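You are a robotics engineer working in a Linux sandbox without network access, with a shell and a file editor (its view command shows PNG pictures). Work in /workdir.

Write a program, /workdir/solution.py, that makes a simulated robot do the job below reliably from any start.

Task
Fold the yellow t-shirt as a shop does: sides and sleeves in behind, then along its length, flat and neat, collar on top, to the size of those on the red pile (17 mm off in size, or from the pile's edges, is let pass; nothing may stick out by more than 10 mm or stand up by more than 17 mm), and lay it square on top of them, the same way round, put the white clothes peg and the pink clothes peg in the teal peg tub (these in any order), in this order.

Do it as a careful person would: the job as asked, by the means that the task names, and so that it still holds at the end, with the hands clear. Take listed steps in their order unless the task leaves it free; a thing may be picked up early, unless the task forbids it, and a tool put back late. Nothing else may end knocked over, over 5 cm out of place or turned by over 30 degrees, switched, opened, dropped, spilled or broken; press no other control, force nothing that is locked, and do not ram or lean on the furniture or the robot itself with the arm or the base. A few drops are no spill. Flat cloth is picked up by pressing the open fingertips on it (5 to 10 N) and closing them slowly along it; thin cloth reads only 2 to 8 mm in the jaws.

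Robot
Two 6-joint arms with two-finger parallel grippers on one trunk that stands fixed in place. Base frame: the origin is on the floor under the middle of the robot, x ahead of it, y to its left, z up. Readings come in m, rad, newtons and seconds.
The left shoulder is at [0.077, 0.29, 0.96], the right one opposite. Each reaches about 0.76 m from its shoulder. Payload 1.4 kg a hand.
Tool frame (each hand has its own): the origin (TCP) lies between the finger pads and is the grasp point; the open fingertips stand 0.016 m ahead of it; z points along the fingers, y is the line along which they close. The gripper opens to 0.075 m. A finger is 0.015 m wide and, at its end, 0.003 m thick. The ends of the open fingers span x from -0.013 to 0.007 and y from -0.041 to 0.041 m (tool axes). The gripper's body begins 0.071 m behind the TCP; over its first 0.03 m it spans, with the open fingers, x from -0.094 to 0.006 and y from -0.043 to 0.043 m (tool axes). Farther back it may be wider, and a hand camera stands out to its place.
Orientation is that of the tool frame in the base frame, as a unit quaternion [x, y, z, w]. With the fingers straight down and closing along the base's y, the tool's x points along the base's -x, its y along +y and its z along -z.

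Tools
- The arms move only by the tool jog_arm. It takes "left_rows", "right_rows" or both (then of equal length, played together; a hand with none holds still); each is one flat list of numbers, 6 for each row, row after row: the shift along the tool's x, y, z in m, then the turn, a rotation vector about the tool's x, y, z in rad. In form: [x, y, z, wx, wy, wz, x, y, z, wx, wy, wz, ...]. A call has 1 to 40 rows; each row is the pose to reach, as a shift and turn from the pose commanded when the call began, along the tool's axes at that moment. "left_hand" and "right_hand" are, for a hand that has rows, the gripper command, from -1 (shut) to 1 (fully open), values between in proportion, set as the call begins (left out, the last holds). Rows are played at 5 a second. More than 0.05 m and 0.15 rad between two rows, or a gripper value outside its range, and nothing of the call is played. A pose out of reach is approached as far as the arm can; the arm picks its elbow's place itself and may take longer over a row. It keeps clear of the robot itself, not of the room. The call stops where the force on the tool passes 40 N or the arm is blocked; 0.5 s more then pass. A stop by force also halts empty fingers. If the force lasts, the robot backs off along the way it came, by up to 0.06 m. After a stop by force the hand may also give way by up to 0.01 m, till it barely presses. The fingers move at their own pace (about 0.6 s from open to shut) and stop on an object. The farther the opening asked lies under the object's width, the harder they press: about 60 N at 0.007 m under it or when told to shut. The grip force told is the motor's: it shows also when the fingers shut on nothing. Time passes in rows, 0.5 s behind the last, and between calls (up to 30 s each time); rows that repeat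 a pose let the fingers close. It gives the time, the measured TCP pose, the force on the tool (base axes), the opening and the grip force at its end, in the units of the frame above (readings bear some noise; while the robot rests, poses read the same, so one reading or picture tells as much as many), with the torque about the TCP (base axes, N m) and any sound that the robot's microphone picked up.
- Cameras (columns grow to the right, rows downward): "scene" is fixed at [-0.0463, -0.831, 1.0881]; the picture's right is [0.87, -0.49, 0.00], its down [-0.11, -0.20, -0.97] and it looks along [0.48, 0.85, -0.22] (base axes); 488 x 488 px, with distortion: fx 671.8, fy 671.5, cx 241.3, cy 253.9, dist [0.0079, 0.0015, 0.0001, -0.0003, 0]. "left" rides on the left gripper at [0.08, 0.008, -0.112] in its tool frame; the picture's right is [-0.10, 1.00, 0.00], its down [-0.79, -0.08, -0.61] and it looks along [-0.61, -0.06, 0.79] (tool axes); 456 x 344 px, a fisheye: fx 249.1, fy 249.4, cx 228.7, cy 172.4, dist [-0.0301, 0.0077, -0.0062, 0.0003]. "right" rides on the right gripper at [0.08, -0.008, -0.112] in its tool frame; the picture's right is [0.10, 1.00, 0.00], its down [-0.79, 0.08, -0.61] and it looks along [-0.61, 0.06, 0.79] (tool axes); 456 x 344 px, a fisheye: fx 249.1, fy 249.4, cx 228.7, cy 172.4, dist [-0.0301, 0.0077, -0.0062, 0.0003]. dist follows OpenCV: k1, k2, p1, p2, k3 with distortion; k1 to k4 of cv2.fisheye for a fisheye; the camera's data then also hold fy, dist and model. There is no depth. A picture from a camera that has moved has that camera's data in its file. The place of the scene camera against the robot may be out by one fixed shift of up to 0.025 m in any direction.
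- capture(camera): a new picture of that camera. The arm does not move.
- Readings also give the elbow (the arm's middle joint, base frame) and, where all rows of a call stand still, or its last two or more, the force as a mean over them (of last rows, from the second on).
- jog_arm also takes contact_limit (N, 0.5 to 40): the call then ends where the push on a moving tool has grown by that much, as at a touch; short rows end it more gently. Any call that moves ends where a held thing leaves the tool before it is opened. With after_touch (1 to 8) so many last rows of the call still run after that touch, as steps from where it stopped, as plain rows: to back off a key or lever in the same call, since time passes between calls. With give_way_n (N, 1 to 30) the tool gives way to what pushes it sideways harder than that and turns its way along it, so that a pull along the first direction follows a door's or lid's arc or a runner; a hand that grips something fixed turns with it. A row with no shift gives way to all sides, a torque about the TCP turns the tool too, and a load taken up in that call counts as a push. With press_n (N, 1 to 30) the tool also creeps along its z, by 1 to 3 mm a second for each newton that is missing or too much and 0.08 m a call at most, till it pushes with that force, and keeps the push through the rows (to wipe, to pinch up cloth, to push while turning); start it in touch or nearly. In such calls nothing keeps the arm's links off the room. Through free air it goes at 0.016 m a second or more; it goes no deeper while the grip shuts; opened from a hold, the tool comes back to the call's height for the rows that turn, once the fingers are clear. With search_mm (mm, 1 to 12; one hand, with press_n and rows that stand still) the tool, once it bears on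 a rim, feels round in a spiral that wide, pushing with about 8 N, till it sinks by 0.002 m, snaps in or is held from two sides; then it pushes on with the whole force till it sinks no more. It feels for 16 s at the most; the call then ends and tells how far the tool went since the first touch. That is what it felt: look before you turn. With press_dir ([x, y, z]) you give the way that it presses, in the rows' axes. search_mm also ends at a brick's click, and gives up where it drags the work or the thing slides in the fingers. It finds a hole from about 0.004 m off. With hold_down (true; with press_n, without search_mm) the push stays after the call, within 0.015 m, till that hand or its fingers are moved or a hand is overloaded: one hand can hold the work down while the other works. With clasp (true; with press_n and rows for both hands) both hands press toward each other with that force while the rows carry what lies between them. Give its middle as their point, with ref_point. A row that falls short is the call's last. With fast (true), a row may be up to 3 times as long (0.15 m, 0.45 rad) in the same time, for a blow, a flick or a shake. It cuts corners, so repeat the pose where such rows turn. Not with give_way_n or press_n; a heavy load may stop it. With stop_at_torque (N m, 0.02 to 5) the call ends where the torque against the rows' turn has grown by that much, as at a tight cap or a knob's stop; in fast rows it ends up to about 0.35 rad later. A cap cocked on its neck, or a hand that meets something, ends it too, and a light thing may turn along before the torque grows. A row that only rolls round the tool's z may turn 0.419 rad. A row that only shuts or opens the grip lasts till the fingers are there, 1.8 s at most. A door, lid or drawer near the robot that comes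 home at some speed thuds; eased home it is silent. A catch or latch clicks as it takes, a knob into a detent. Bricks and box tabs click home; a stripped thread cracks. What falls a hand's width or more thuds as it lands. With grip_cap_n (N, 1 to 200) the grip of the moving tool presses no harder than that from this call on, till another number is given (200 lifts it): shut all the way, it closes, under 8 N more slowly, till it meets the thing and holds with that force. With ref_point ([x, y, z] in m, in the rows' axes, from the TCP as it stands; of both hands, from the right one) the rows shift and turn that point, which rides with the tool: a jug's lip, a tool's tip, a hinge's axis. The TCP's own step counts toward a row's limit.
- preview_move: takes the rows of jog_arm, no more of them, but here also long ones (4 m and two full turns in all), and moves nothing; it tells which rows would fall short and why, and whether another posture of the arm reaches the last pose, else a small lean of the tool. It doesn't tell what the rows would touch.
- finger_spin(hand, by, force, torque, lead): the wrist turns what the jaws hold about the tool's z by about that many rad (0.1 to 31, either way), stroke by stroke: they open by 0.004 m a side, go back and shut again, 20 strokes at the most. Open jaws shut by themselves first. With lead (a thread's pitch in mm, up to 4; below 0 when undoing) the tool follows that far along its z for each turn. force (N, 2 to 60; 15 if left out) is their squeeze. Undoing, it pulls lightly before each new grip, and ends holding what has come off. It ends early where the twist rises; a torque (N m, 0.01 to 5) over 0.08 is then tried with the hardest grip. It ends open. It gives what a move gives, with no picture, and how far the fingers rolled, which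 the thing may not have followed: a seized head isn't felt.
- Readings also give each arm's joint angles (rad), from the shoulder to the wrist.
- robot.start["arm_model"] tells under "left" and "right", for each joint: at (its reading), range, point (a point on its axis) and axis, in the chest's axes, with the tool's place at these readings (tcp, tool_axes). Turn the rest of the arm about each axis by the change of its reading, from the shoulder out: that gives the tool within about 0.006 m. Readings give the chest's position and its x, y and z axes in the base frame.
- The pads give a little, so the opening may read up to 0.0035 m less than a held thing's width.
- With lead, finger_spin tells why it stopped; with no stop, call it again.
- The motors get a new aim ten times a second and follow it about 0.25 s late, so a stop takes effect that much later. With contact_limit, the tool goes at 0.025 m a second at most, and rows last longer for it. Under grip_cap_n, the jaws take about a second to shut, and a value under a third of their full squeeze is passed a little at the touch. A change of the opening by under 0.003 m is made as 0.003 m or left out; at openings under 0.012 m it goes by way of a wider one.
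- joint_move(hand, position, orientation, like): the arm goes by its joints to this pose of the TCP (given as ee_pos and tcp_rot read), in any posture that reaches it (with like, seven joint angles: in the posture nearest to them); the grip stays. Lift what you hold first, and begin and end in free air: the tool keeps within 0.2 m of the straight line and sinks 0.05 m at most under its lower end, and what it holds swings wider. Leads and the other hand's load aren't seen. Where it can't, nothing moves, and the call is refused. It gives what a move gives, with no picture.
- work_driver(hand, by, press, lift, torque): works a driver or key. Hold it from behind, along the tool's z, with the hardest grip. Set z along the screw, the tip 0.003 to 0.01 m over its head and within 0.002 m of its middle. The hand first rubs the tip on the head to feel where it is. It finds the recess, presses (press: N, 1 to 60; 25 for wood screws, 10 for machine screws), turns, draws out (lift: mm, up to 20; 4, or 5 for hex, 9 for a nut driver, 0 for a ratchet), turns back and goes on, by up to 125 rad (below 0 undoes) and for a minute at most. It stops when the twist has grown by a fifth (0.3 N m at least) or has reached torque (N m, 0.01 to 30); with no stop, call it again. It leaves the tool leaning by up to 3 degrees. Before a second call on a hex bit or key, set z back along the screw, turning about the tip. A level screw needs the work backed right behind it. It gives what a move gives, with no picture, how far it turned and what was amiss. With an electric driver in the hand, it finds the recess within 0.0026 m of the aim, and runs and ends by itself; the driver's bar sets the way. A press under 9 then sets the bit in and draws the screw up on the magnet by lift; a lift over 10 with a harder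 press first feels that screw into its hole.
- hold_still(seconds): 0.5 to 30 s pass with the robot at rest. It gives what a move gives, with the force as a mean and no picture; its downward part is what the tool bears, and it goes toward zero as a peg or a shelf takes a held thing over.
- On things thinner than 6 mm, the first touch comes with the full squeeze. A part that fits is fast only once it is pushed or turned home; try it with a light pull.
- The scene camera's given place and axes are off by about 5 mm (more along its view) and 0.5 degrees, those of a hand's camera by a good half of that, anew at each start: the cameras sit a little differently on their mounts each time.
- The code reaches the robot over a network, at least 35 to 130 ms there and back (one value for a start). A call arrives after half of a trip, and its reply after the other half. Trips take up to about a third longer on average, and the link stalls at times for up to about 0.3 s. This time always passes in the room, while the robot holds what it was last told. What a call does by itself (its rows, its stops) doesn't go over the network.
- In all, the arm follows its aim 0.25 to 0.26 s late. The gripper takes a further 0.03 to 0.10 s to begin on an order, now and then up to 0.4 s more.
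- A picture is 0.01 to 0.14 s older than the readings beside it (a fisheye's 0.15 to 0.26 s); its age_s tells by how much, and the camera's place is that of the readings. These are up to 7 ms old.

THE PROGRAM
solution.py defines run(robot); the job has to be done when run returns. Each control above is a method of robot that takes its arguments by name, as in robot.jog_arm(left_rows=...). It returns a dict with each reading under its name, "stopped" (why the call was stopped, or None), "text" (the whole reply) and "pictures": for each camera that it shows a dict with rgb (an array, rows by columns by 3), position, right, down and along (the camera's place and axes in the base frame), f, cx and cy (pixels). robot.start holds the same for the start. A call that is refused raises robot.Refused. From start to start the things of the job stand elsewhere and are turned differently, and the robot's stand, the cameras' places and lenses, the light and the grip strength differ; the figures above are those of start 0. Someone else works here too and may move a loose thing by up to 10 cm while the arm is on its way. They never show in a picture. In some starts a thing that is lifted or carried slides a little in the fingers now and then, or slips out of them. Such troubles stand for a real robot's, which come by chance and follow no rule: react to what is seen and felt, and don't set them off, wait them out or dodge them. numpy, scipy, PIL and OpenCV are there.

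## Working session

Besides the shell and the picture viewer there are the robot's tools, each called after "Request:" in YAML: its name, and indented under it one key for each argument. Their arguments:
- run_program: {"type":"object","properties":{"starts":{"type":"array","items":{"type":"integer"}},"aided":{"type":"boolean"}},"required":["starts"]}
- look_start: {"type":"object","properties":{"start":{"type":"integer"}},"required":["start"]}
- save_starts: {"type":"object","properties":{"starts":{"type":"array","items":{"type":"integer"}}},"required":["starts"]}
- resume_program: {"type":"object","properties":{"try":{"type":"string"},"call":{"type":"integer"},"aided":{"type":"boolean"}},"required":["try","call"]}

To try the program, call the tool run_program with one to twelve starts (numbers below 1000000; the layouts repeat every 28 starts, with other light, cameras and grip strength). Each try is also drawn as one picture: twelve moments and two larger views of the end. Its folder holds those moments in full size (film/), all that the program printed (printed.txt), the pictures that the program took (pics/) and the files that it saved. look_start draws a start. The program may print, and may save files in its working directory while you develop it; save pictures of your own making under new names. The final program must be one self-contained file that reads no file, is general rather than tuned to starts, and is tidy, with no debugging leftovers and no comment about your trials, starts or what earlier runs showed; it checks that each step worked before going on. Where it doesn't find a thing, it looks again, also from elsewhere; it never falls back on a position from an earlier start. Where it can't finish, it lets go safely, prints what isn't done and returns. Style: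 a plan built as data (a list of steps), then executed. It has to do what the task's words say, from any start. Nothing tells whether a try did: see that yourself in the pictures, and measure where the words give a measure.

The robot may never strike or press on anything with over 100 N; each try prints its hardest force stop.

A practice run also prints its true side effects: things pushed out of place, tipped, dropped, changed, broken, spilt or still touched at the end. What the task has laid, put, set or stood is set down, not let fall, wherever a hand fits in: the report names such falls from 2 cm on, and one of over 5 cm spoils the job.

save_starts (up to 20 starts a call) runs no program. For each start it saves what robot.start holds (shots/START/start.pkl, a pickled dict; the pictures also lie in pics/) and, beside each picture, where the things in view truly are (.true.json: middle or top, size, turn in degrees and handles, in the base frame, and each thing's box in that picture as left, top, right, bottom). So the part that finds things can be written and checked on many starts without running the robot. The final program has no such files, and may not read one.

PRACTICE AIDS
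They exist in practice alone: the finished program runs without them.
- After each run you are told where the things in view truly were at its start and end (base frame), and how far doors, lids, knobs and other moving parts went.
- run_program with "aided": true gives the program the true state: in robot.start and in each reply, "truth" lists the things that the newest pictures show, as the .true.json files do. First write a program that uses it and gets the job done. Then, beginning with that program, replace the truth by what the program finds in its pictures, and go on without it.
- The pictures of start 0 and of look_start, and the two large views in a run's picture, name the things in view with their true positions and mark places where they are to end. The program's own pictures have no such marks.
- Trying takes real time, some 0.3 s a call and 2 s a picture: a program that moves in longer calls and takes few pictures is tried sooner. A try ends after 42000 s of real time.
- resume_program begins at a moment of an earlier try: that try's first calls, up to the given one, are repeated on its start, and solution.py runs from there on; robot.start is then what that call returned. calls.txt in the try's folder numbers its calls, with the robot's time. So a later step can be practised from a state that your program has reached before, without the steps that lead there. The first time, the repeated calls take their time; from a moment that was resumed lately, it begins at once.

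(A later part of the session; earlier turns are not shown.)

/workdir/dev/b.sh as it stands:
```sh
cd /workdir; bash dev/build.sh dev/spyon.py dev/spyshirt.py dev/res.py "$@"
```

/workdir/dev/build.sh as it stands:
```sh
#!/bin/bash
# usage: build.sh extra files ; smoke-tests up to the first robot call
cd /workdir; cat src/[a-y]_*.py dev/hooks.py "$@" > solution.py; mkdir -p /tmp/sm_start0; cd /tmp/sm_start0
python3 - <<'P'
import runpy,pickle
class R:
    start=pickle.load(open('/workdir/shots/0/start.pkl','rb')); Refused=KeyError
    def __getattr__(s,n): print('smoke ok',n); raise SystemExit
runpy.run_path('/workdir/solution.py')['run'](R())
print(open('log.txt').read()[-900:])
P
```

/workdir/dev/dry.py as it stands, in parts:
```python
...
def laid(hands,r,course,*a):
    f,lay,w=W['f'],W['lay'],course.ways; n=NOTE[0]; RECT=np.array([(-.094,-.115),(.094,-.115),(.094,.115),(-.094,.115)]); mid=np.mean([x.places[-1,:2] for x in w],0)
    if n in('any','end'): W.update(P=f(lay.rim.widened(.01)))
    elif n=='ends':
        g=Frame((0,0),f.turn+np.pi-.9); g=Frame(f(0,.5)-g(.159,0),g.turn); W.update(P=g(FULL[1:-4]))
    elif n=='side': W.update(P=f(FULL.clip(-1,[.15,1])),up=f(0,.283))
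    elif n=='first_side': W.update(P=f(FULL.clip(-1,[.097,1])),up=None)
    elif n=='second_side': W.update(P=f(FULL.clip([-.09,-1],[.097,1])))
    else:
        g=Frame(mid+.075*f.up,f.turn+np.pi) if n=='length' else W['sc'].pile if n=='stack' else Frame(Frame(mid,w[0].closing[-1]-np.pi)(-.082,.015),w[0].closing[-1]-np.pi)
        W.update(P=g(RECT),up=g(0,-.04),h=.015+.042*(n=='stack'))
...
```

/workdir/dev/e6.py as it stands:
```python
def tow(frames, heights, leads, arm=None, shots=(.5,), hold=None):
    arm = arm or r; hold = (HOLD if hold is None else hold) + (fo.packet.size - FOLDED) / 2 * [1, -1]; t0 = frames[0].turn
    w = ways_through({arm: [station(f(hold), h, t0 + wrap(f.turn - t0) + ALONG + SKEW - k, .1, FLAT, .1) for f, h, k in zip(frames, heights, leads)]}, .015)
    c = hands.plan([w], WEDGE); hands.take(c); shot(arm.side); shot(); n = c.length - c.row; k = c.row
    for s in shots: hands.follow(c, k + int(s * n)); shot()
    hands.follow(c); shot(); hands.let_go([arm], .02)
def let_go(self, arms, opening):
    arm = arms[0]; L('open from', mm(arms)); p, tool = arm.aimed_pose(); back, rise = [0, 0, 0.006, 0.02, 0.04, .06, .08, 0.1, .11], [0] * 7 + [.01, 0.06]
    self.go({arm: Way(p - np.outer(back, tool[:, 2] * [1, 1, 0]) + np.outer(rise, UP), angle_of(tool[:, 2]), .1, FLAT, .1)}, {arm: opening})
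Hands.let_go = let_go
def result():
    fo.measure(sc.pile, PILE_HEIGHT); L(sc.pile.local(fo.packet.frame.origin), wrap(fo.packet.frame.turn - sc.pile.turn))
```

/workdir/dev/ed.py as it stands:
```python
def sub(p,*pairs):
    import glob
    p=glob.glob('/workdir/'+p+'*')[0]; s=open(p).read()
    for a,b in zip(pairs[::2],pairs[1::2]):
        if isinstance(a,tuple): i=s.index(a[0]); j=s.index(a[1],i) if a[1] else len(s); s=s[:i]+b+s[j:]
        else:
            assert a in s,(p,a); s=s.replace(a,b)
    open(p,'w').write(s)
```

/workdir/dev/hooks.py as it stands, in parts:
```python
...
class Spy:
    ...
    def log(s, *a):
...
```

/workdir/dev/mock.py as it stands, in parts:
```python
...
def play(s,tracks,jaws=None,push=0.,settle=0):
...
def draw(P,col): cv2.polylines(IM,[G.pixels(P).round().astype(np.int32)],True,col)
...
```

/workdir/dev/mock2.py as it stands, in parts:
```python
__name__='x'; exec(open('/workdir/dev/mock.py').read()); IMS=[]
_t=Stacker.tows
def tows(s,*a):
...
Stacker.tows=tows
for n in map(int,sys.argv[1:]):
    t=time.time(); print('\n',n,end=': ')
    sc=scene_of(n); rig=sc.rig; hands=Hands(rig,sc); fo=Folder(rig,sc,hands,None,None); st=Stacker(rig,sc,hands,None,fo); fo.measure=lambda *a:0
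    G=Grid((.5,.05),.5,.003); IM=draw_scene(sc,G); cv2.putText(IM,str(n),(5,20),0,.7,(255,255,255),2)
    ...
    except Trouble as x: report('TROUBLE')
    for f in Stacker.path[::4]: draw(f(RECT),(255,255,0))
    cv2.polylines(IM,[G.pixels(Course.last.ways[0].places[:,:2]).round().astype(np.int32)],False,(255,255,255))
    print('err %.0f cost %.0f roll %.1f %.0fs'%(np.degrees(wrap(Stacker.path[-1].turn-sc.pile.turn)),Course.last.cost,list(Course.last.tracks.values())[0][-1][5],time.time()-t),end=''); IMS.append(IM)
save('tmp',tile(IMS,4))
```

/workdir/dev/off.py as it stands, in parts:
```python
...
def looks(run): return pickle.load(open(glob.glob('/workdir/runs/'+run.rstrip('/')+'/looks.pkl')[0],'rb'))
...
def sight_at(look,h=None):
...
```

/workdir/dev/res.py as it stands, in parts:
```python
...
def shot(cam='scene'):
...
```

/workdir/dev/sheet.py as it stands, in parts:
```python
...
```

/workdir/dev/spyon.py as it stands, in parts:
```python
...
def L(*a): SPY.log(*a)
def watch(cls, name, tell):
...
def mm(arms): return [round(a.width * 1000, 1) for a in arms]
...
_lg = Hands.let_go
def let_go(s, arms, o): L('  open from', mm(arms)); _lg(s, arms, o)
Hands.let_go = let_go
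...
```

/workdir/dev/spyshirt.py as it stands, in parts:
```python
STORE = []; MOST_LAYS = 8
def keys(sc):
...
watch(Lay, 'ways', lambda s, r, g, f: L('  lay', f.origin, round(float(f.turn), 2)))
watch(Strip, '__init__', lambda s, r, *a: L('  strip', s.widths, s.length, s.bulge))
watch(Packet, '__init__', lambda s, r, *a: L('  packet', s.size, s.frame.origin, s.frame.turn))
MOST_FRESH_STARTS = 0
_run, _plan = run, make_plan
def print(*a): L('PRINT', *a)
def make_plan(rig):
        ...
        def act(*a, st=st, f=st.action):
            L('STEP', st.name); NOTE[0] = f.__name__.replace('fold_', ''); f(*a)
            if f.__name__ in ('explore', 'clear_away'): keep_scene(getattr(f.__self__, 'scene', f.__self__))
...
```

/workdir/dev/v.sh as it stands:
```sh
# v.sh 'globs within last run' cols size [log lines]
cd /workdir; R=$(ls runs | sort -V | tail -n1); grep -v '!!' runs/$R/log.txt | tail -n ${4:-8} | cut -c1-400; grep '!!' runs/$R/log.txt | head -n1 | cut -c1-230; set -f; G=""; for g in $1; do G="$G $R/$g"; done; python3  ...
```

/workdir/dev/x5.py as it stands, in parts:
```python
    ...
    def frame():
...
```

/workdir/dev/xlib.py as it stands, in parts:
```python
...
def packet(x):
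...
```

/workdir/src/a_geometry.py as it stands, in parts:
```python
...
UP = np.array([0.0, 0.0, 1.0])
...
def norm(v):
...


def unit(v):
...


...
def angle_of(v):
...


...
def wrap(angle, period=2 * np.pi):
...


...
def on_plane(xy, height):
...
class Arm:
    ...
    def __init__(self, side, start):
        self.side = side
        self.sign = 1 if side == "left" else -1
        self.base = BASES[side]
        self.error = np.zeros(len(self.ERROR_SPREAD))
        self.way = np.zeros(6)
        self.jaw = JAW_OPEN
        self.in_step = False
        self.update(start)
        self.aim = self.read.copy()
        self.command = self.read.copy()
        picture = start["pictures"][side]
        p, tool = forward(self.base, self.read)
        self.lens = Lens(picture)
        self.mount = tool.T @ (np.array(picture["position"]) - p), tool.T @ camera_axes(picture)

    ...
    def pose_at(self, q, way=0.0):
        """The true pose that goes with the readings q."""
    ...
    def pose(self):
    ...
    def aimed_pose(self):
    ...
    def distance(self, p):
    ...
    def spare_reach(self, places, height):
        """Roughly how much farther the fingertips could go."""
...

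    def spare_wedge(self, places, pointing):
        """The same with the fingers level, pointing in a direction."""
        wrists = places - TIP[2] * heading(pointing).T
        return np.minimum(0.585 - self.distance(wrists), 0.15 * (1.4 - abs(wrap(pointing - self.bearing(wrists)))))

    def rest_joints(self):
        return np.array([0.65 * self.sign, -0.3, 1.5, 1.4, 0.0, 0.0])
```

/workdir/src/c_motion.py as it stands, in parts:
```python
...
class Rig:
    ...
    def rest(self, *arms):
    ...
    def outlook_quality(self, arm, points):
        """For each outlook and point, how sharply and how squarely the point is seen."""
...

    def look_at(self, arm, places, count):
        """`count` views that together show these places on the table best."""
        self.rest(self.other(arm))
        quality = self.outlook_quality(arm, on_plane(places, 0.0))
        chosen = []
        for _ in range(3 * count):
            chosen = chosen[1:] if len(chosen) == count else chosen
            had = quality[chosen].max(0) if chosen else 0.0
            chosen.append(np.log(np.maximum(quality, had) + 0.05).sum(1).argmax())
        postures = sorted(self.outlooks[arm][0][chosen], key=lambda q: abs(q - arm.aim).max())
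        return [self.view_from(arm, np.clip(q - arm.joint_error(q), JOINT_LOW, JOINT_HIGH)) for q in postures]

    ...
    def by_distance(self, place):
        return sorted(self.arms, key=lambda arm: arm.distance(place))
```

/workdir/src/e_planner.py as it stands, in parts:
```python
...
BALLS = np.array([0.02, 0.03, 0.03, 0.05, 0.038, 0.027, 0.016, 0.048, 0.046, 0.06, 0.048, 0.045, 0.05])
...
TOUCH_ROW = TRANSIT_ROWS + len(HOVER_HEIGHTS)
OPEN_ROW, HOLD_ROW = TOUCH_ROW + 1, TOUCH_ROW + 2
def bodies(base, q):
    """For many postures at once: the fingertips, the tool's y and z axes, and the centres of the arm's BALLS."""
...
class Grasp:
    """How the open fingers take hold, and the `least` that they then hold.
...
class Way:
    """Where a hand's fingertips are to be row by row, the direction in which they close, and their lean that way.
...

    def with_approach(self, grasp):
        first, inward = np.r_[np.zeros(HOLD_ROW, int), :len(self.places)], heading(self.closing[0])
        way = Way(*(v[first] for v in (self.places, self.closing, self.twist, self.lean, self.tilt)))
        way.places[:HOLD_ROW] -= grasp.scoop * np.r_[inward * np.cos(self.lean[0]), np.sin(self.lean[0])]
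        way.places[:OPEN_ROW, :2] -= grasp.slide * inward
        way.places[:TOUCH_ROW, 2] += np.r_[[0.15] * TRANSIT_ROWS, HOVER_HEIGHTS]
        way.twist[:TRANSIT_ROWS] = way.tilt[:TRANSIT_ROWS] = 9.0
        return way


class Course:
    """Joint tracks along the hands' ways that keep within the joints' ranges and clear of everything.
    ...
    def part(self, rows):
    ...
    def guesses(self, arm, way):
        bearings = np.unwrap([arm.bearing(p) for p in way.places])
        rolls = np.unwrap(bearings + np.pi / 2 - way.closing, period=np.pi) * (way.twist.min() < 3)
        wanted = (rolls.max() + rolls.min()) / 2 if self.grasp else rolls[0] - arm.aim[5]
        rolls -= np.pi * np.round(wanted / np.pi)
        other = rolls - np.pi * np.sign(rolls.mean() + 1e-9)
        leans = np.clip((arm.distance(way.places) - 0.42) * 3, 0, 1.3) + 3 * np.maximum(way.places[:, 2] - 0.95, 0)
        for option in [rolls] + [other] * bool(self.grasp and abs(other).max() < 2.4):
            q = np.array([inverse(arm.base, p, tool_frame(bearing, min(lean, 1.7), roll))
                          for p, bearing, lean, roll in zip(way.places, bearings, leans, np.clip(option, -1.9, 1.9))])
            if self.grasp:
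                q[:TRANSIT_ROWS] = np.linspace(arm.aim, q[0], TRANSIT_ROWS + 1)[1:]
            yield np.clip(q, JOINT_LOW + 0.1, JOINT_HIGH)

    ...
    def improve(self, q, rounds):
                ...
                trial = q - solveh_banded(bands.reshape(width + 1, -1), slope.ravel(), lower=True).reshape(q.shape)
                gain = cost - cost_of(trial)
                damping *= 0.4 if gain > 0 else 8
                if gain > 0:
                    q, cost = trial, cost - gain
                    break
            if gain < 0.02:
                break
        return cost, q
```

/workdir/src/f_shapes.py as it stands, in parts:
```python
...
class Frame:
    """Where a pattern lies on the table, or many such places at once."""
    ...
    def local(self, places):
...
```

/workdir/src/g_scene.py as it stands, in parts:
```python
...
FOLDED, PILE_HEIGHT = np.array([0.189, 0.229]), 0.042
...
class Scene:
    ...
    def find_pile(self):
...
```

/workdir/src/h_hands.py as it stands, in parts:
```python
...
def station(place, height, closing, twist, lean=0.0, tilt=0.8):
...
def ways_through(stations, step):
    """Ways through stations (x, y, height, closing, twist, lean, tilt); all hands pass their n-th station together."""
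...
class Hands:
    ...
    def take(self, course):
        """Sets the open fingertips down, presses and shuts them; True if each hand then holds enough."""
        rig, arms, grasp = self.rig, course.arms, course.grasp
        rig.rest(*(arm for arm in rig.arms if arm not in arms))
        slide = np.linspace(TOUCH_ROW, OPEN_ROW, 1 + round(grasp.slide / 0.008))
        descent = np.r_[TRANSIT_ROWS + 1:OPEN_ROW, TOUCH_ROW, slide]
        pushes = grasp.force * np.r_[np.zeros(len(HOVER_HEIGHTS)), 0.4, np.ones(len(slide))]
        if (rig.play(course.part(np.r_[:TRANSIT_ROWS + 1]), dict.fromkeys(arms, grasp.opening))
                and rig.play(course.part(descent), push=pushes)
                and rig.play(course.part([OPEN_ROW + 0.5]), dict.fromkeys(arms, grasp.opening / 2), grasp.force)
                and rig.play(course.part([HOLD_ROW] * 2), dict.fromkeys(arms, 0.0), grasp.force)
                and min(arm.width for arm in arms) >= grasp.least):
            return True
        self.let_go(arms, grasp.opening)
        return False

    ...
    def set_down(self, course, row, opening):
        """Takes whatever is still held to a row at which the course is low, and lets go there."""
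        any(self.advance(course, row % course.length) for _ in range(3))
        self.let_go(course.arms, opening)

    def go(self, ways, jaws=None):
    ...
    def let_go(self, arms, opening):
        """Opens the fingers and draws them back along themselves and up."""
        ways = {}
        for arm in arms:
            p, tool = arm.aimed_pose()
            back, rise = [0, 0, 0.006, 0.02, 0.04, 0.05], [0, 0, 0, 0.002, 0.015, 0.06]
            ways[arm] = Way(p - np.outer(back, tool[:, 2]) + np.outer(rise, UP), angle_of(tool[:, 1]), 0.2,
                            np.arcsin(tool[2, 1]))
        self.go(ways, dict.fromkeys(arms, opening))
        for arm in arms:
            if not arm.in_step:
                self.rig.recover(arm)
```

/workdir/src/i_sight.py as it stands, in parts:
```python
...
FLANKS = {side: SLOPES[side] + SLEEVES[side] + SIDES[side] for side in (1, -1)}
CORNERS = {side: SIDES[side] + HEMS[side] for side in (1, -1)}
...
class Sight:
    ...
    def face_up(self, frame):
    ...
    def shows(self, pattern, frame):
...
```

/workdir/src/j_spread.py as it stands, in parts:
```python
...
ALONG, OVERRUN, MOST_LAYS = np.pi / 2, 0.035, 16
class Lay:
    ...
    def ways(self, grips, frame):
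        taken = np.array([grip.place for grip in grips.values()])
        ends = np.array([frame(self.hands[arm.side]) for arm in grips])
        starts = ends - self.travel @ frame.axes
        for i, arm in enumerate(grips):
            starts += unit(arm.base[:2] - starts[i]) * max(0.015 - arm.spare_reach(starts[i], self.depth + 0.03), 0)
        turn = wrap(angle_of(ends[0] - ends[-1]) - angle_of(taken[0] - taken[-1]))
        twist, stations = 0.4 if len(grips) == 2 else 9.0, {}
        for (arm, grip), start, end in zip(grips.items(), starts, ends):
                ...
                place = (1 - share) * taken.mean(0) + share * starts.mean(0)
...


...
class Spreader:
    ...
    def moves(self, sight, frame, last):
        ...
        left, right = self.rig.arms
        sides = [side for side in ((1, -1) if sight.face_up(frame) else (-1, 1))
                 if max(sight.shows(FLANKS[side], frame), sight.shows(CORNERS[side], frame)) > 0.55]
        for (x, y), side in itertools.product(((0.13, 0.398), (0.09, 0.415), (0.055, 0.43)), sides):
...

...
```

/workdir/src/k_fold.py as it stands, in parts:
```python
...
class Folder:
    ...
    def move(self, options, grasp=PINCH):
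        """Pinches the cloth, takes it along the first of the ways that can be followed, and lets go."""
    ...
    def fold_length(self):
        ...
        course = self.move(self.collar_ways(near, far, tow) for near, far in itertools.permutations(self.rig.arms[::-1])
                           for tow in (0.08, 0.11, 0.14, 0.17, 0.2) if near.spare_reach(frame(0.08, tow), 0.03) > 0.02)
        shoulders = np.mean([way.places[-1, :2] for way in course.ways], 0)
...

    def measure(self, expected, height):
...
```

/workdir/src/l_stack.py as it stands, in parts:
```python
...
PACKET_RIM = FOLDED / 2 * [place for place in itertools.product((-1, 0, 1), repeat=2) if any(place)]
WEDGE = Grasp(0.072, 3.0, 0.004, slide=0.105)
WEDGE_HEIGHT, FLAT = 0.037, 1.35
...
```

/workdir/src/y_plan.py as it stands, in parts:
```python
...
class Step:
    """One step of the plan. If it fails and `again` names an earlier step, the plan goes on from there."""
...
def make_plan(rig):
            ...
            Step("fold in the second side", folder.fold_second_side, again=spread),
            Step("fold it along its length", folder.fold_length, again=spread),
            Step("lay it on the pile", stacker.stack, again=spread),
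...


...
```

```bash
cd /workdir && python3 - <<'E'
exec(open('dev/ed.py').read())
sub('src/a','        self.in_step = False\n','        self.in_step = self.holding = False\n')
sub('src/c',
('    def look_at(','        chosen = []'),'''    def free_outlooks(self, arm):
        """Parks the other arm unless it holds something, and tells which outlooks can be reached past it."""
        other = self.other(arm)
        if not other.holding:
            self.rest(other)
        balls = bodies(arm.base, np.linspace(arm.rest_joints(), self.outlooks[arm][0], 3)[1:])[3]
        gaps = norm(balls[..., None, :] - bodies(other.base, other.aim)[3]) - BALLS - BALLS[:, None]
        return gaps.min((0, 2, 3)) > 0.05

    def look_at(self, arm, places, count):
        """`count` views that together show these places on the table best."""
        quality = self.outlook_quality(arm, on_plane(places, 0.0)) * self.free_outlooks(arm)[:, None]
'''
,'''            chosen.append(np.log(np.maximum(quality, had) + 0.05).sum(1).argmax())''','''            chosen.append(np.log(np.maximum(quality, had) + 0.01 * quality + 0.05).sum(1).argmax())''',
'key=lambda arm: arm.distance(place))','key=lambda arm: (arm.holding, arm.distance(place)))')
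sub('src/h',
'''        if (rig.play(course.part(np.r_[:TRANSIT''','''        press = 0.0 if grasp.slide else grasp.force
        if (rig.play(course.part(np.r_[:TRANSIT''',
'grasp.opening / 2), grasp.force)','grasp.opening / 2), press)','dict.fromkeys(arms, 0.0), grasp.force)','dict.fromkeys(arms, 0.0), press)',
'''            return True
        self.let_go(arms, grasp.opening)''','''            for arm in arms:
                arm.holding = True
            return True
        self.let_go(arms, grasp.opening, grasp.slide)''',
'self.let_go(course.arms, opening)','self.let_go(course.arms, opening, course.grasp.slide)',
('    def let_go(','        self.go(ways, dict'),'''    def let_go(self, arms, opening, slide=0.0):
        """Opens the fingers and draws them out, first level by `slide`, then along themselves and up."""
        ways = {}
        for arm in arms:
            arm.holding, (p, tool) = False, arm.aimed_pose()
            level = p - np.outer(np.r_[0, 0, 0.015:slide:0.015], unit(tool[:, 2] * [1, 1, 0]))
            away = level[-1] - np.outer([0.006, 0.02, 0.04, 0.05], tool[:, 2]) * (0.2 if slide else 1.0)
            ways[arm] = Way.like(np.r_[level, away + np.outer([0, 0.002, 0.015, 0.06], UP)], tool)
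''')
sub('src/e','    def with_approach','''    @classmethod
    def like(cls, places, tool):
        """A way on which the hand keeps this orientation."""
        way = cls(places, angle_of(np.cross(UP, tool[:, 0]) if abs(tool[2, 1]) > 0.7 else tool[:, 1]), 0.2, tilt=0.3)
        way.pointing[:] = tool[:, 2]
        return way

    def with_approach''')
sub('src/l','Grasp(0.072, 3.0,','Grasp(0.072, 1.5,')
sub('dev/spyon','def let_go(s, arms, o): L(\'  open from\', mm(arms)); _lg(s, arms, o)','def let_go(s, arms, *o): L(\'  open from\', mm(arms)); _lg(s, arms, *o)')
sub('dev/e6',('def let_go','def result'),'','hands.take(c); shot(arm.side); shot();','assert hands.take(c); shot();','hands.let_go([arm], .02)','return c')
E
grep -n "astray" src/e_planner.py
cat > dev/e7.py <<'E'
def main():
    fo.measure(Frame((.36, .2), 0.), 0.); P, Q = fo.packet.frame, sc.pile; H = PILE_HEIGHT; F = lambda x, y: Frame(Q(x, y), Q.turn); W = WEDGE_HEIGHT
    c = tow([P, Frame(P(.08, -.02), P.turn), F(-.27, .06), F(-.21, .05), F(-.16, .035), F(-.1, .02), Q], [W, W, W, H + .05, H + .045, H + .022, H + .016], [0, 0, .3, .3, .3, .3, .3], shots=(.6, .72, .86)); result()
    hands.set_down(c, -1, .02); result(); shot()
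E
bash dev/b.sh dev/e6.py dev/e7.py
```

```text
147:            astray = y[..., 0] * np.sin(way.closing) - y[..., 1] * np.cos(way.closing)
148:            wishes += [np.stack([astray, 0.7 * (y * way.pointing).sum(-1)], -1) / way.twist[:, None],
smoke ok joint_move
```

Request:
resume_program:
  try: "022_start38"
  call: 351
  aided: true

```text
start 38: the program ran to its end; ended at 510 s after 34 calls; force stops 0; side effects: none; picture: runs/042_start38/film.png
truly, at the start (base frame, m): yellow t-shirt middle [0.532, 0.137, 0.766], its own corners (two of the hem, then the upper outer ends) [[0.55, 0.131, 0.741], [0.514, 0.187, 0.741], [0.491, 0.223, 0.745], [0.6, 0.065, 0.741]], the middle of its top edge [0.528, 0.252, 0.741], 24% lying open; white clothes peg middle [0.404, -0.076, 0.748], turned 179.0 degrees; teal peg tub top [0.277, -0.319, 0.744], turned -89.0 degrees; pink clothes peg middle [0.276, -0.098, 0.748], turned -15.0 degrees; teal peg tub middle [0.277, -0.319, 0.76], turned -89.0 degrees; folded red t-shirt middle [0.52, -0.238, 0.771], turned -77.0 degrees; folded red t-shirt middle [0.519, -0.229, 0.75], turned -80.0 degrees
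truly, at the end (base frame, m): yellow t-shirt middle [0.497, -0.216, 0.792], its own corners (two of the hem, then the upper outer ends) [[0.57, -0.15, 0.792], [0.583, -0.215, 0.792], [0.507, -0.247, 0.804], [0.524, -0.219, 0.795]], the middle of its top edge [0.603, -0.204, 0.783], 28% lying open; white clothes peg middle [0.399, -0.108, 0.748], turned 138.0 degrees; teal peg tub top [0.277, -0.319, 0.744], turned -89.0 degrees; pink clothes peg middle [0.276, -0.098, 0.748], turned -15.0 degrees; folded red t-shirt middle [0.52, -0.238, 0.771], turned -77.0 degrees; folded red t-shirt middle [0.519, -0.229, 0.75], turned -80.0 degrees; teal peg tub middle [0.277, -0.319, 0.76], turned -89.0 degrees; brass oil cup middle [0.32, 0.675, 0.758], turned 180.0 degrees
```

```bash
cd /workdir; bash dev/v.sh 'look0[2-9].png shot*.png' 4 360 12
```

```text
[37|484|c14]   pinch True [5.9] [[1.0, -0.0, 1.0]]
[97|490|c16]   follow True [5.9] [[-12.0, 237.0, 9.0]]
[118|492|c18]   follow True [5.9] [[-11.0, 173.0, 26.0]]
[143|493|c20]   follow True [5.9] [[-4.0, 93.0, 11.0]]
[171|495|c22]   follow True [5.9] [[4.0, 5.0, 8.0]]
[239|499|c27] look 2  0.037 [0.525, -0.198]
[239|499|c27]   packet [0.207, 0.193] [0.53, -0.199] 5.1771
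[239|499|c27] [-0.019, 0.014] 0.1986
[239|499|c27]   open from [5.9]
[276|510|c33] look 3  0.037 [0.509, -0.202]
[276|510|c33]   packet [0.19, 0.211] [0.514, -0.201] 4.9467
[276|510|c33] [-0.021, -0.003] -0.0318
```

View /workdir/pics/tmp.png

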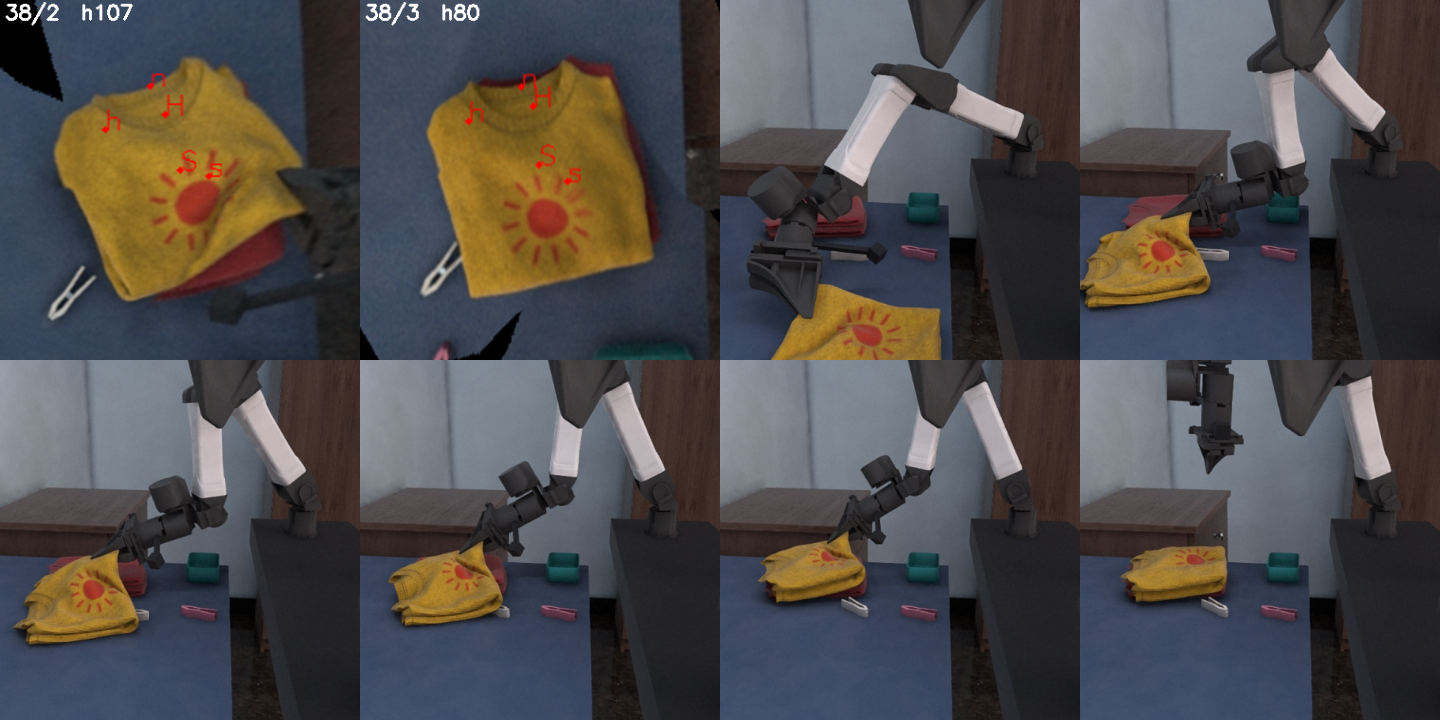

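```bash
cd /workdir
cat > src/l_stack.py <<'E'
# ---------------------------------------------------------------- onto the pile

WEDGE = Grasp(0.072, 1.5, 0.004, slide=0.105)
WEDGE_HEIGHT, WEDGE_LEAN, WEDGE_TURN, WEDGE_INSET = 0.037, 1.35, ALONG + 0.15, np.array([-0.03, 0.08])
LEAD_TURN, LEAD_SHIFT = -0.3, np.array([0.02, 0.0])


class Stacker:
    """Draws the folded shirt over the table and up onto the pile."""

    def __init__(self, rig, scene, hands, eyes, folder):
        self.rig, self.scene, self.hands, self.eyes, self.folder = rig, scene, hands, eyes, folder

    def climb(self, arm):
        """The way of a hand that holds the right corner of the fold between level fingers."""
        packet, pile = self.folder.packet, self.scene.pile
        hold, first = packet.size / 2 * [1, -1] + WEDGE_INSET, packet.frame.turn + WEDGE_TURN
        turn = wrap(pile.turn - packet.frame.turn) + LEAD_TURN
        stops = [(packet.frame(hold + (0.07, -0.02)), WEDGE_HEIGHT, 0.05)]
        stops += [(pile(hold + LEAD_SHIFT + (-short, 0.22 * short)), PILE_HEIGHT + height, share)
                  for short, height, share in ((0.29, -0.005, 0.85), (0.23, 0.05, 1), (0.18, 0.045, 1), (0.12, 0.022, 1))]
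        stops = [(packet.frame(hold), WEDGE_HEIGHT, 0),
                 *((arm.within_reach(place, height), height, share) for place, height, share in stops),
                 (pile(hold + LEAD_SHIFT), PILE_HEIGHT + 0.016, 1)]
        return ways_through({arm: [station(place, height, first + share * turn, 0.1, WEDGE_LEAN, 0.1)
                                   for place, height, share in stops]}, 0.015)

    def stack(self):
        self.scene.find_pile()
        self.folder.move((self.climb(arm) for arm in self.rig.arms[::-1]), WEDGE)
        self.folder.measure(self.scene.pile, PILE_HEIGHT)


E
python3 - <<'E'
exec(open('dev/ed.py').read())
sub('src/a',('    def spare_wedge','    def rest_joints'),'''    def within_reach(self, place, height):
        return place + unit(self.base[:2] - place) * max(0.015 - self.spare_reach(place, height), 0)

''')
sub('src/j','starts += unit(arm.base[:2] - starts[i]) * max(0.015 - arm.spare_reach(starts[i], self.depth + 0.03), 0)','starts += arm.within_reach(starts[i], self.depth + 0.03) - starts[i]')
sub('src/k','(0.08, 0.11, 0.14, 0.17, 0.2)','np.arange(0.11, 0.27, 0.03)')
sub('dev/mock2',('_t=Stacker','for n in'),'',('    for f in Stacker.path','    cv2.poly'),'    draw(e(RECT),(255,255,0))\n',
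"""print('err %.0f cost %.0f roll %.1f %.0fs'%(np.degrees(wrap(Stacker.path[-1].turn-sc.pile.turn)),Course.last.cost,list(Course.last.tracks.values())[0][-1][5],time.time()-t),end='')""",
"""c=Course.last; a=c.arms[0]; T=[a.pose_at(c.tracks[a][i])[1] for i in (TOUCH_ROW,HOLD_ROW,-14,-1)]; print('yawerr',[round(np.degrees(wrap(angle_of(m[:,2])-c.ways[0].closing[i]))) for m,i in zip(T,(TOUCH_ROW,HOLD_ROW,-14,-1))],'lean',[round(np.arccos(-m[2,2]),1).item() for m in T],'roll',[round(m[2,0],1).item() for m in T],round(c.tracks[a][-1][5],1),end='')""")
sub('dev/spyshirt',"L('  strip', s.widths, s.length, s.bulge)","L('  strip', (s.sides.T * 1000).round().astype(int).tolist(), s.length)",
"MOST_LAYS = 8","MOST_LAYS = 10",
"_run, _plan =","""watch(Stacker, 'stack', lambda s, r: L('  RESULT', s.folder.packet.size, s.scene.pile.local(s.folder.packet.frame.origin), wrap(s.folder.packet.frame.turn - s.scene.pile.turn)))
def _ff(s, r):
    g, f = s.frame, s.spreader.laid; P = g.local(s.sight.outline.points); L('  first', f and f.local(g.origin), f and wrap(g.turn - f.turn), np.array([P[abs(P[:,1]-y)<.004,0].max() for y in (.02,.1,.2,.3,.38)]))
watch(Folder, 'fold_first_side', _ff)
_run, _plan =""","NOTE[0] = f.__name__.replace('fold_', '')","NOTE[0] = '_'.join(st.name.split()[-2:])")
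sub('src/y','''            Step("fold it along''','''            Step("fold in the second sleeve", folder.fold_second_sleeve, again=spread),
            Step("fold it along''')
sub('dev/dry',"elif n=='second_side':","elif n=='second_side': pass\n    elif n=='second_sleeve':","n=='length'","n=='its_length'","n=='stack'","n=='the_pile'")
E
python3 dev/mock.py 38 0 1 3 6 20 11 13 14 16 17 12 2 5 | sed 's/R(.*F(/F(/'; python3 dev/mock2.py 38 0 1 3 6 20 11 13 14 16 17 12 2 5; bash dev/build.sh dev/spyon.py dev/spyshirt.py; python3 dev/dry.py 3 6
```

```text
 38: F(0.41 0.44 174) lr1 | G l0 l0 | H(0.39 0.26 -6) lr1 | 6s
 0: F(0.48 0.43 174) lr4 | G l0 l0 | H(0.46 0.25 -6) lr1 | 6s
 1: F(0.46 0.50 170) lr4 | G l0 l0 | H(0.42 0.30 -10) lr0 | 6s
 3: F(0.41 0.39 179) lr1 | G l0 l0 | H(0.41 0.21 -1) lr1 | 6s
 6: F(0.46 0.35 179) lr4 | G l0 l1 | H(0.46 0.18 -1) lr1 | 5s
 20: F(0.46 0.47 170) lr1 | G l0 l0 | H(0.42 0.28 -10) lr0 | 5s
 11: F(0.34 0.53 179) lr0 | G l0 l0 | H(0.33 0.32 -1) lr1 | 5s
 13: F(0.40 0.49 174) lr0 | G l0 l0 | H(0.38 0.31 -6) lr1 | 5s
 14: F(0.33 0.53 179) lr0 | G l0 l1 | H(0.32 0.32 -1) lr!6 lr1 | 5s
 16: F(0.39 0.50 174) lr0 | G l0 l0 | H(0.37 0.33 -6) lr1 | 6s
 17: F(0.34 0.51 179) lr0 | G l0 l0 | H(0.33 0.34 -1) lr3 | 6s
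 12: F(0.42 0.50 174) lr1 | G l0 l0 | H(0.40 0.30 -6) lr2 | 7s
 2: F(0.36 0.61 174) lr0 | G l0 l0 | H(0.33 0.32 -6) lr0 | 6s
 5: F(0.48 0.64 156) lr0 | G l0 l0 | TROUBLE the shirt is out of reach rl!129 rl!104 rl!79 rl!54 rl!29 rl!5 | 9s
 38: smoke ok joint_move
[86|0|c0]   course l 55 36 0.1
[86|0|c0]   pinch True [6.5] [[-0.0, 0.0, 0.0]]
[86|0|c0]   follow True [6.5] [[-0.0, 0.0, -0.0]]
[86|0|c0]   open from [6.5]
[86|0|c0] PRINT spread the shirt: the shirt could not be spread out
[86|0|c0] PRINT Not done: spread the shirt, fold in the first side, fold in the second side, fold in the second sleeve, fold it along its length, lay it on the pile, put Traceback (most recent call last):
  File "/workdir/dev/mock2.py", line 7, in <module>
    try: st.stack(); report('S')
         ~~~~~~~~^^
  File "<string>", line 1626, in stack
  File "<string>", line 1112, in find_pile
  File "<string>", line 1061, in shared_outline
  File "<string>", line 539, in look_round
  File "<string>", line 489, in view_from
  File "<string>", line 483, in snap
AttributeError: type object '_Robot' has no attribute 'capture'
```

```bash
cd /workdir && sed -i 's/fo.measure=lambda \*a:0/fo.measure=sc.find_pile=lambda *a:0/' dev/mock2.py; python3 dev/mock2.py 38 0 1 3 6 20 11 13 14 16 17 12 2; echo; grep -E "look|pose|try" /tmp/dry_start3/log.txt | head -n 22 | cut -c1-120
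```

```text
 38: S r2 | yawerr [0, 1, -1, 6] lean [1.3, 1.2, 1.3, 1.0] roll [-0.1, -0.1, -0.0, -0.3] -1.4
 0: S r2 | yawerr [-3, -10, -2, 6] lean [1.2, 1.3, 1.2, 1.0] roll [-0.1, -0.1, -0.1, -0.2] 1.4
 1: S r1 | yawerr [2, 1, 6, 5] lean [1.2, 1.2, 1.3, 1.0] roll [-0.0, -0.1, -0.0, -0.2] -0.6
 3: S r2 | yawerr [-3, -4, -2, 11] lean [1.2, 1.2, 1.2, 1.1] roll [-0.1, -0.1, -0.1, -0.2] 1.0
 6: S r2 | yawerr [-7, -7, -2, 7] lean [1.2, 1.3, 1.2, 1.0] roll [-0.1, -0.1, -0.1, -0.2] 1.4
 20: S r2 | yawerr [1, 1, -1, 6] lean [1.2, 1.2, 1.3, 1.0] roll [-0.1, -0.1, -0.0, -0.3] -1.5
 11: S r2 | yawerr [2, 1, 0, 4] lean [1.2, 1.2, 1.3, 1.0] roll [-0.1, -0.1, -0.0, -0.3] -1.6
 13: S r2 | yawerr [0, -7, -1, -13] lean [1.2, 1.3, 1.2, 1.3] roll [-0.0, -0.1, -0.1, -0.7] 0.6
 14: S r2 | yawerr [0, -4, -1, -20] lean [1.2, 1.2, 1.2, 1.0] roll [-0.0, -0.1, -0.1, -0.4] 0.8
 16: S r2 | yawerr [2, 1, 0, 5] lean [1.2, 1.2, 1.3, 1.0] roll [-0.1, -0.1, -0.0, -0.3] -1.3
 17: S r2 | yawerr [0, -6, -1, -25] lean [1.2, 1.2, 1.2, 1.1] roll [-0.0, -0.1, -0.1, -0.5] 0.9
 12: S r1 | yawerr [0, 1, 3, 5] lean [1.2, 1.2, 1.3, 1.0] roll [-0.0, -0.1, -0.0, -0.2] -0.7
 2: S r!13 l2 | yawerr [-21, -7, -1, -20] lean [1.1, 1.2, 1.2, 1.0] roll [-0.1, -0.0, -0.1, -0.4] 0.7
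[1|0|c0] look 1 the_shirt 0.027 [0.589, 0.093]
[1|0|c0]   pose [0.493, 0.154] 4.8  [0.0, 0.18, 0.0, 0.19]
[1|0|c0]  try end [0.543, 0.144]
[3|0|c0] look 2 end 0.062 [0.464, 0.062]
[3|0|c0]   pose [0.504, -0.172] 6.14  [0.52, 0.0, 0.49, 0.35]
[3|0|c0]  try side [0.46, 0.209] [0.367, -0.175]
[7|0|c0]  try side [0.486, 0.228] [0.367, -0.175]
[11|0|c0]  try side [0.514, 0.235] [0.367, -0.175]
[11|0|c0]  try end [0.421, 0.127]
[13|0|c0] look 3 end 0.062 [0.464, 0.062]
[13|0|c0]   pose [0.504, -0.172] 6.14  [0.52, 0.0, 0.49, 0.35]
[13|0|c0]  try side [0.46, 0.209] [0.367, -0.175]
[17|0|c0]  try side [0.486, 0.228] [0.367, -0.175]
[20|0|c0]  try side [0.514, 0.235] [0.367, -0.175]
[20|0|c0]  try end [0.421, 0.127]
[22|0|c0] look 4 end 0.062 [0.464, 0.062]
[22|0|c0]   pose [0.504, -0.172] 6.14  [0.52, 0.0, 0.49, 0.35]
[22|0|c0]  try side [0.46, 0.209] [0.367, -0.175]
[26|0|c0]  try side [0.486, 0.228] [0.367, -0.175]
[29|0|c0]  try side [0.514, 0.235] [0.367, -0.175]
[29|0|c0]  try end [0.421, 0.127]
[31|0|c0] look 5 end 0.062 [0.464, 0.062]
```

```bash
cd /workdir && cat > /tmp/p.py <<'E'
exec(open('/workdir/dev/off.py').read())
for r in sorted(glob.glob('runs/031_*')):
    s=r[9:]+': '
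    for k in looks(r[5:])[1:9]:
        if k['note'] not in('any','end','ends','side'): continue
        si=sight_at(k); f=si.pose(); s+='%s %.0f F%.0f C%.0f|'%(k['note'],si.outline.area*1000,*[100*max(si.shows(P[x],f) for x in(1,-1)) for P in(FLANKS,CORNERS)])
    print(s)
E
python3 /tmp/p.py
```

```text
start0: any 55 F44 C66|end 51 F60 C51|end 56 F25 C67|ends 87 F76 C44|end 56 F8 C44|ends 102 F43 C93|end 60 F31 C0|
start19: any 55 F10 C47|end 65 F20 C61|ends 115 F76 C98|end 53 F20 C63|ends 123 F69 C98|end 37 F9 C49|end 47 F14 C55|
start21: any 52 F57 C57|end 46 F9 C51|ends 106 F61 C94|end 65 F44 C58|ends 85 F72 C26|side 110 F59 C37|any 58 F24 C69|
start25: any 55 F25 C55|end 53 F23 C51|ends 113 F71 C88|end 68 F42 C60|ends 117 F68 C97|end 57 F14 C55|ends 93 F79 C37|
start29: any 54 F10 C50|end 59 F40 C61|ends 103 F79 C47|side 128 F60 C73|side 120 F88 C98|
start3: any 52 F17 C52|end 54 F20 C66|ends 81 F79 C92|any 71 F33 C80|end 59 F56 C64|ends 104 F67 C95|end 58 F25 C74|
start32: any 59 F46 C1|end 58 F56 C5|ends 107 F50 C92|end 50 F35 C0|ends 106 F87 C53|side 132 F51 C90|side 122 F67 C98|
start40: any 50 F35 C0|end 60 F52 C57|ends 110 F75 C48|side 135 F73 C91|side 118 F79 C92|
start48: any 56 F34 C1|end 48 F20 C63|ends 100 F71 C43|side 130 F52 C89|side 116 F89 C99|
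start52: any 67 F38 C90|end 52 F20 C66|ends 90 F88 C68|side 135 F80 C92|side 118 F95 C97|
start54: any 56 F10 C50|end 56 F26 C74|ends 57 F38 C71|any 44 F4 C44|end 53 F52 C58|ends 47 F9 C51|any 54 F8 C50|
start8: any 56 F8 C47|end 54 F48 C63|ends 108 F78 C55|side 129 F53 C87|side 123 F85 C98|side 118 F87 C95|side 118 F90 C99|
```

```bash
cd /workdir && python3 - <<'E'
exec(open('dev/ed.py').read())
sub('src/j','''        sides = [side for side in ((1, -1) if sight.face_up(frame) else (-1, 1))
                 if max(''','''        sides = [side for side in ((1, -1) if sight.face_up(frame) else (-1, 1)) if sight.outline.area > 0.078
                 and max(''')
sub('src/e','''        for option in [rolls] + [other] * bool(self.grasp and abs(other).max() < 2.4):
''','''        options = [rolls] + [other] * bool(self.grasp and abs(other).max() < 2.4)
        if self.grasp and self.grasp.slide:
            bearings, leans, options = way.closing, way.lean, [np.full(self.length, -np.pi / 2)]
        for option in options:
''')
E
python3 dev/mock2.py 0 1 3 6 13 14 17 2; echo; bash dev/build.sh dev/spyon.py dev/spyshirt.py; python3 dev/dry.py 3 8
```

```text
 0: S r1 | yawerr [-3, 0, -1, 6] lean [1.2, 1.2, 1.3, 1.0] roll [-0.1, -0.1, -0.0, -0.3] -1.0
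 1: S r1 | yawerr [2, 1, 6, 5] lean [1.2, 1.2, 1.3, 1.0] roll [-0.0, -0.1, -0.0, -0.2] -0.6
 3: S r2 | yawerr [-5, -1, -1, 6] lean [1.3, 1.3, 1.3, 1.0] roll [-0.2, -0.1, -0.0, -0.3] -1.5
 6: S r1 | yawerr [-7, -2, -1, 6] lean [1.3, 1.3, 1.3, 1.0] roll [-0.2, -0.1, -0.0, -0.3] -1.0
 13: S r3 | yawerr [2, 1, 0, -4] lean [1.2, 1.2, 1.3, 1.0] roll [-0.1, -0.1, -0.0, -0.3] -1.5
 14: S r2 | yawerr [2, 1, 0, -1] lean [1.2, 1.2, 1.3, 1.0] roll [-0.1, -0.1, -0.0, -0.2] -1.8
 17: S r2 | yawerr [2, 1, 0, -4] lean [1.2, 1.2, 1.3, 1.0] roll [-0.1, -0.1, -0.0, -0.3] -1.6
 2: S r!13 l2 | yawerr [-14, 1, 0, -2] lean [1.2, 1.2, 1.3, 1.0] roll [0.1, -0.1, -0.0, -0.2] -2.0
smoke ok joint_move
[11|0|c0]   follow True [6.5] [[0.0, -0.0, 1.0]]
[11|0|c0]   open from [6.5]
[12|0|c0] look 9 the_pile 0.043 [0.605, -0.276]
[12|0|c0]   packet [0.189, 0.232] [0.605, -0.276] 4.882
[12|0|c0]   RESULT [0.189, 0.232] [-0.0, 0.0] -0.0018
[12|0|c0] STEP put the white peg in the tub
[12|0|c0] STEP put the pink peg in the tub
[12|0|c0] PRINT Done.
```

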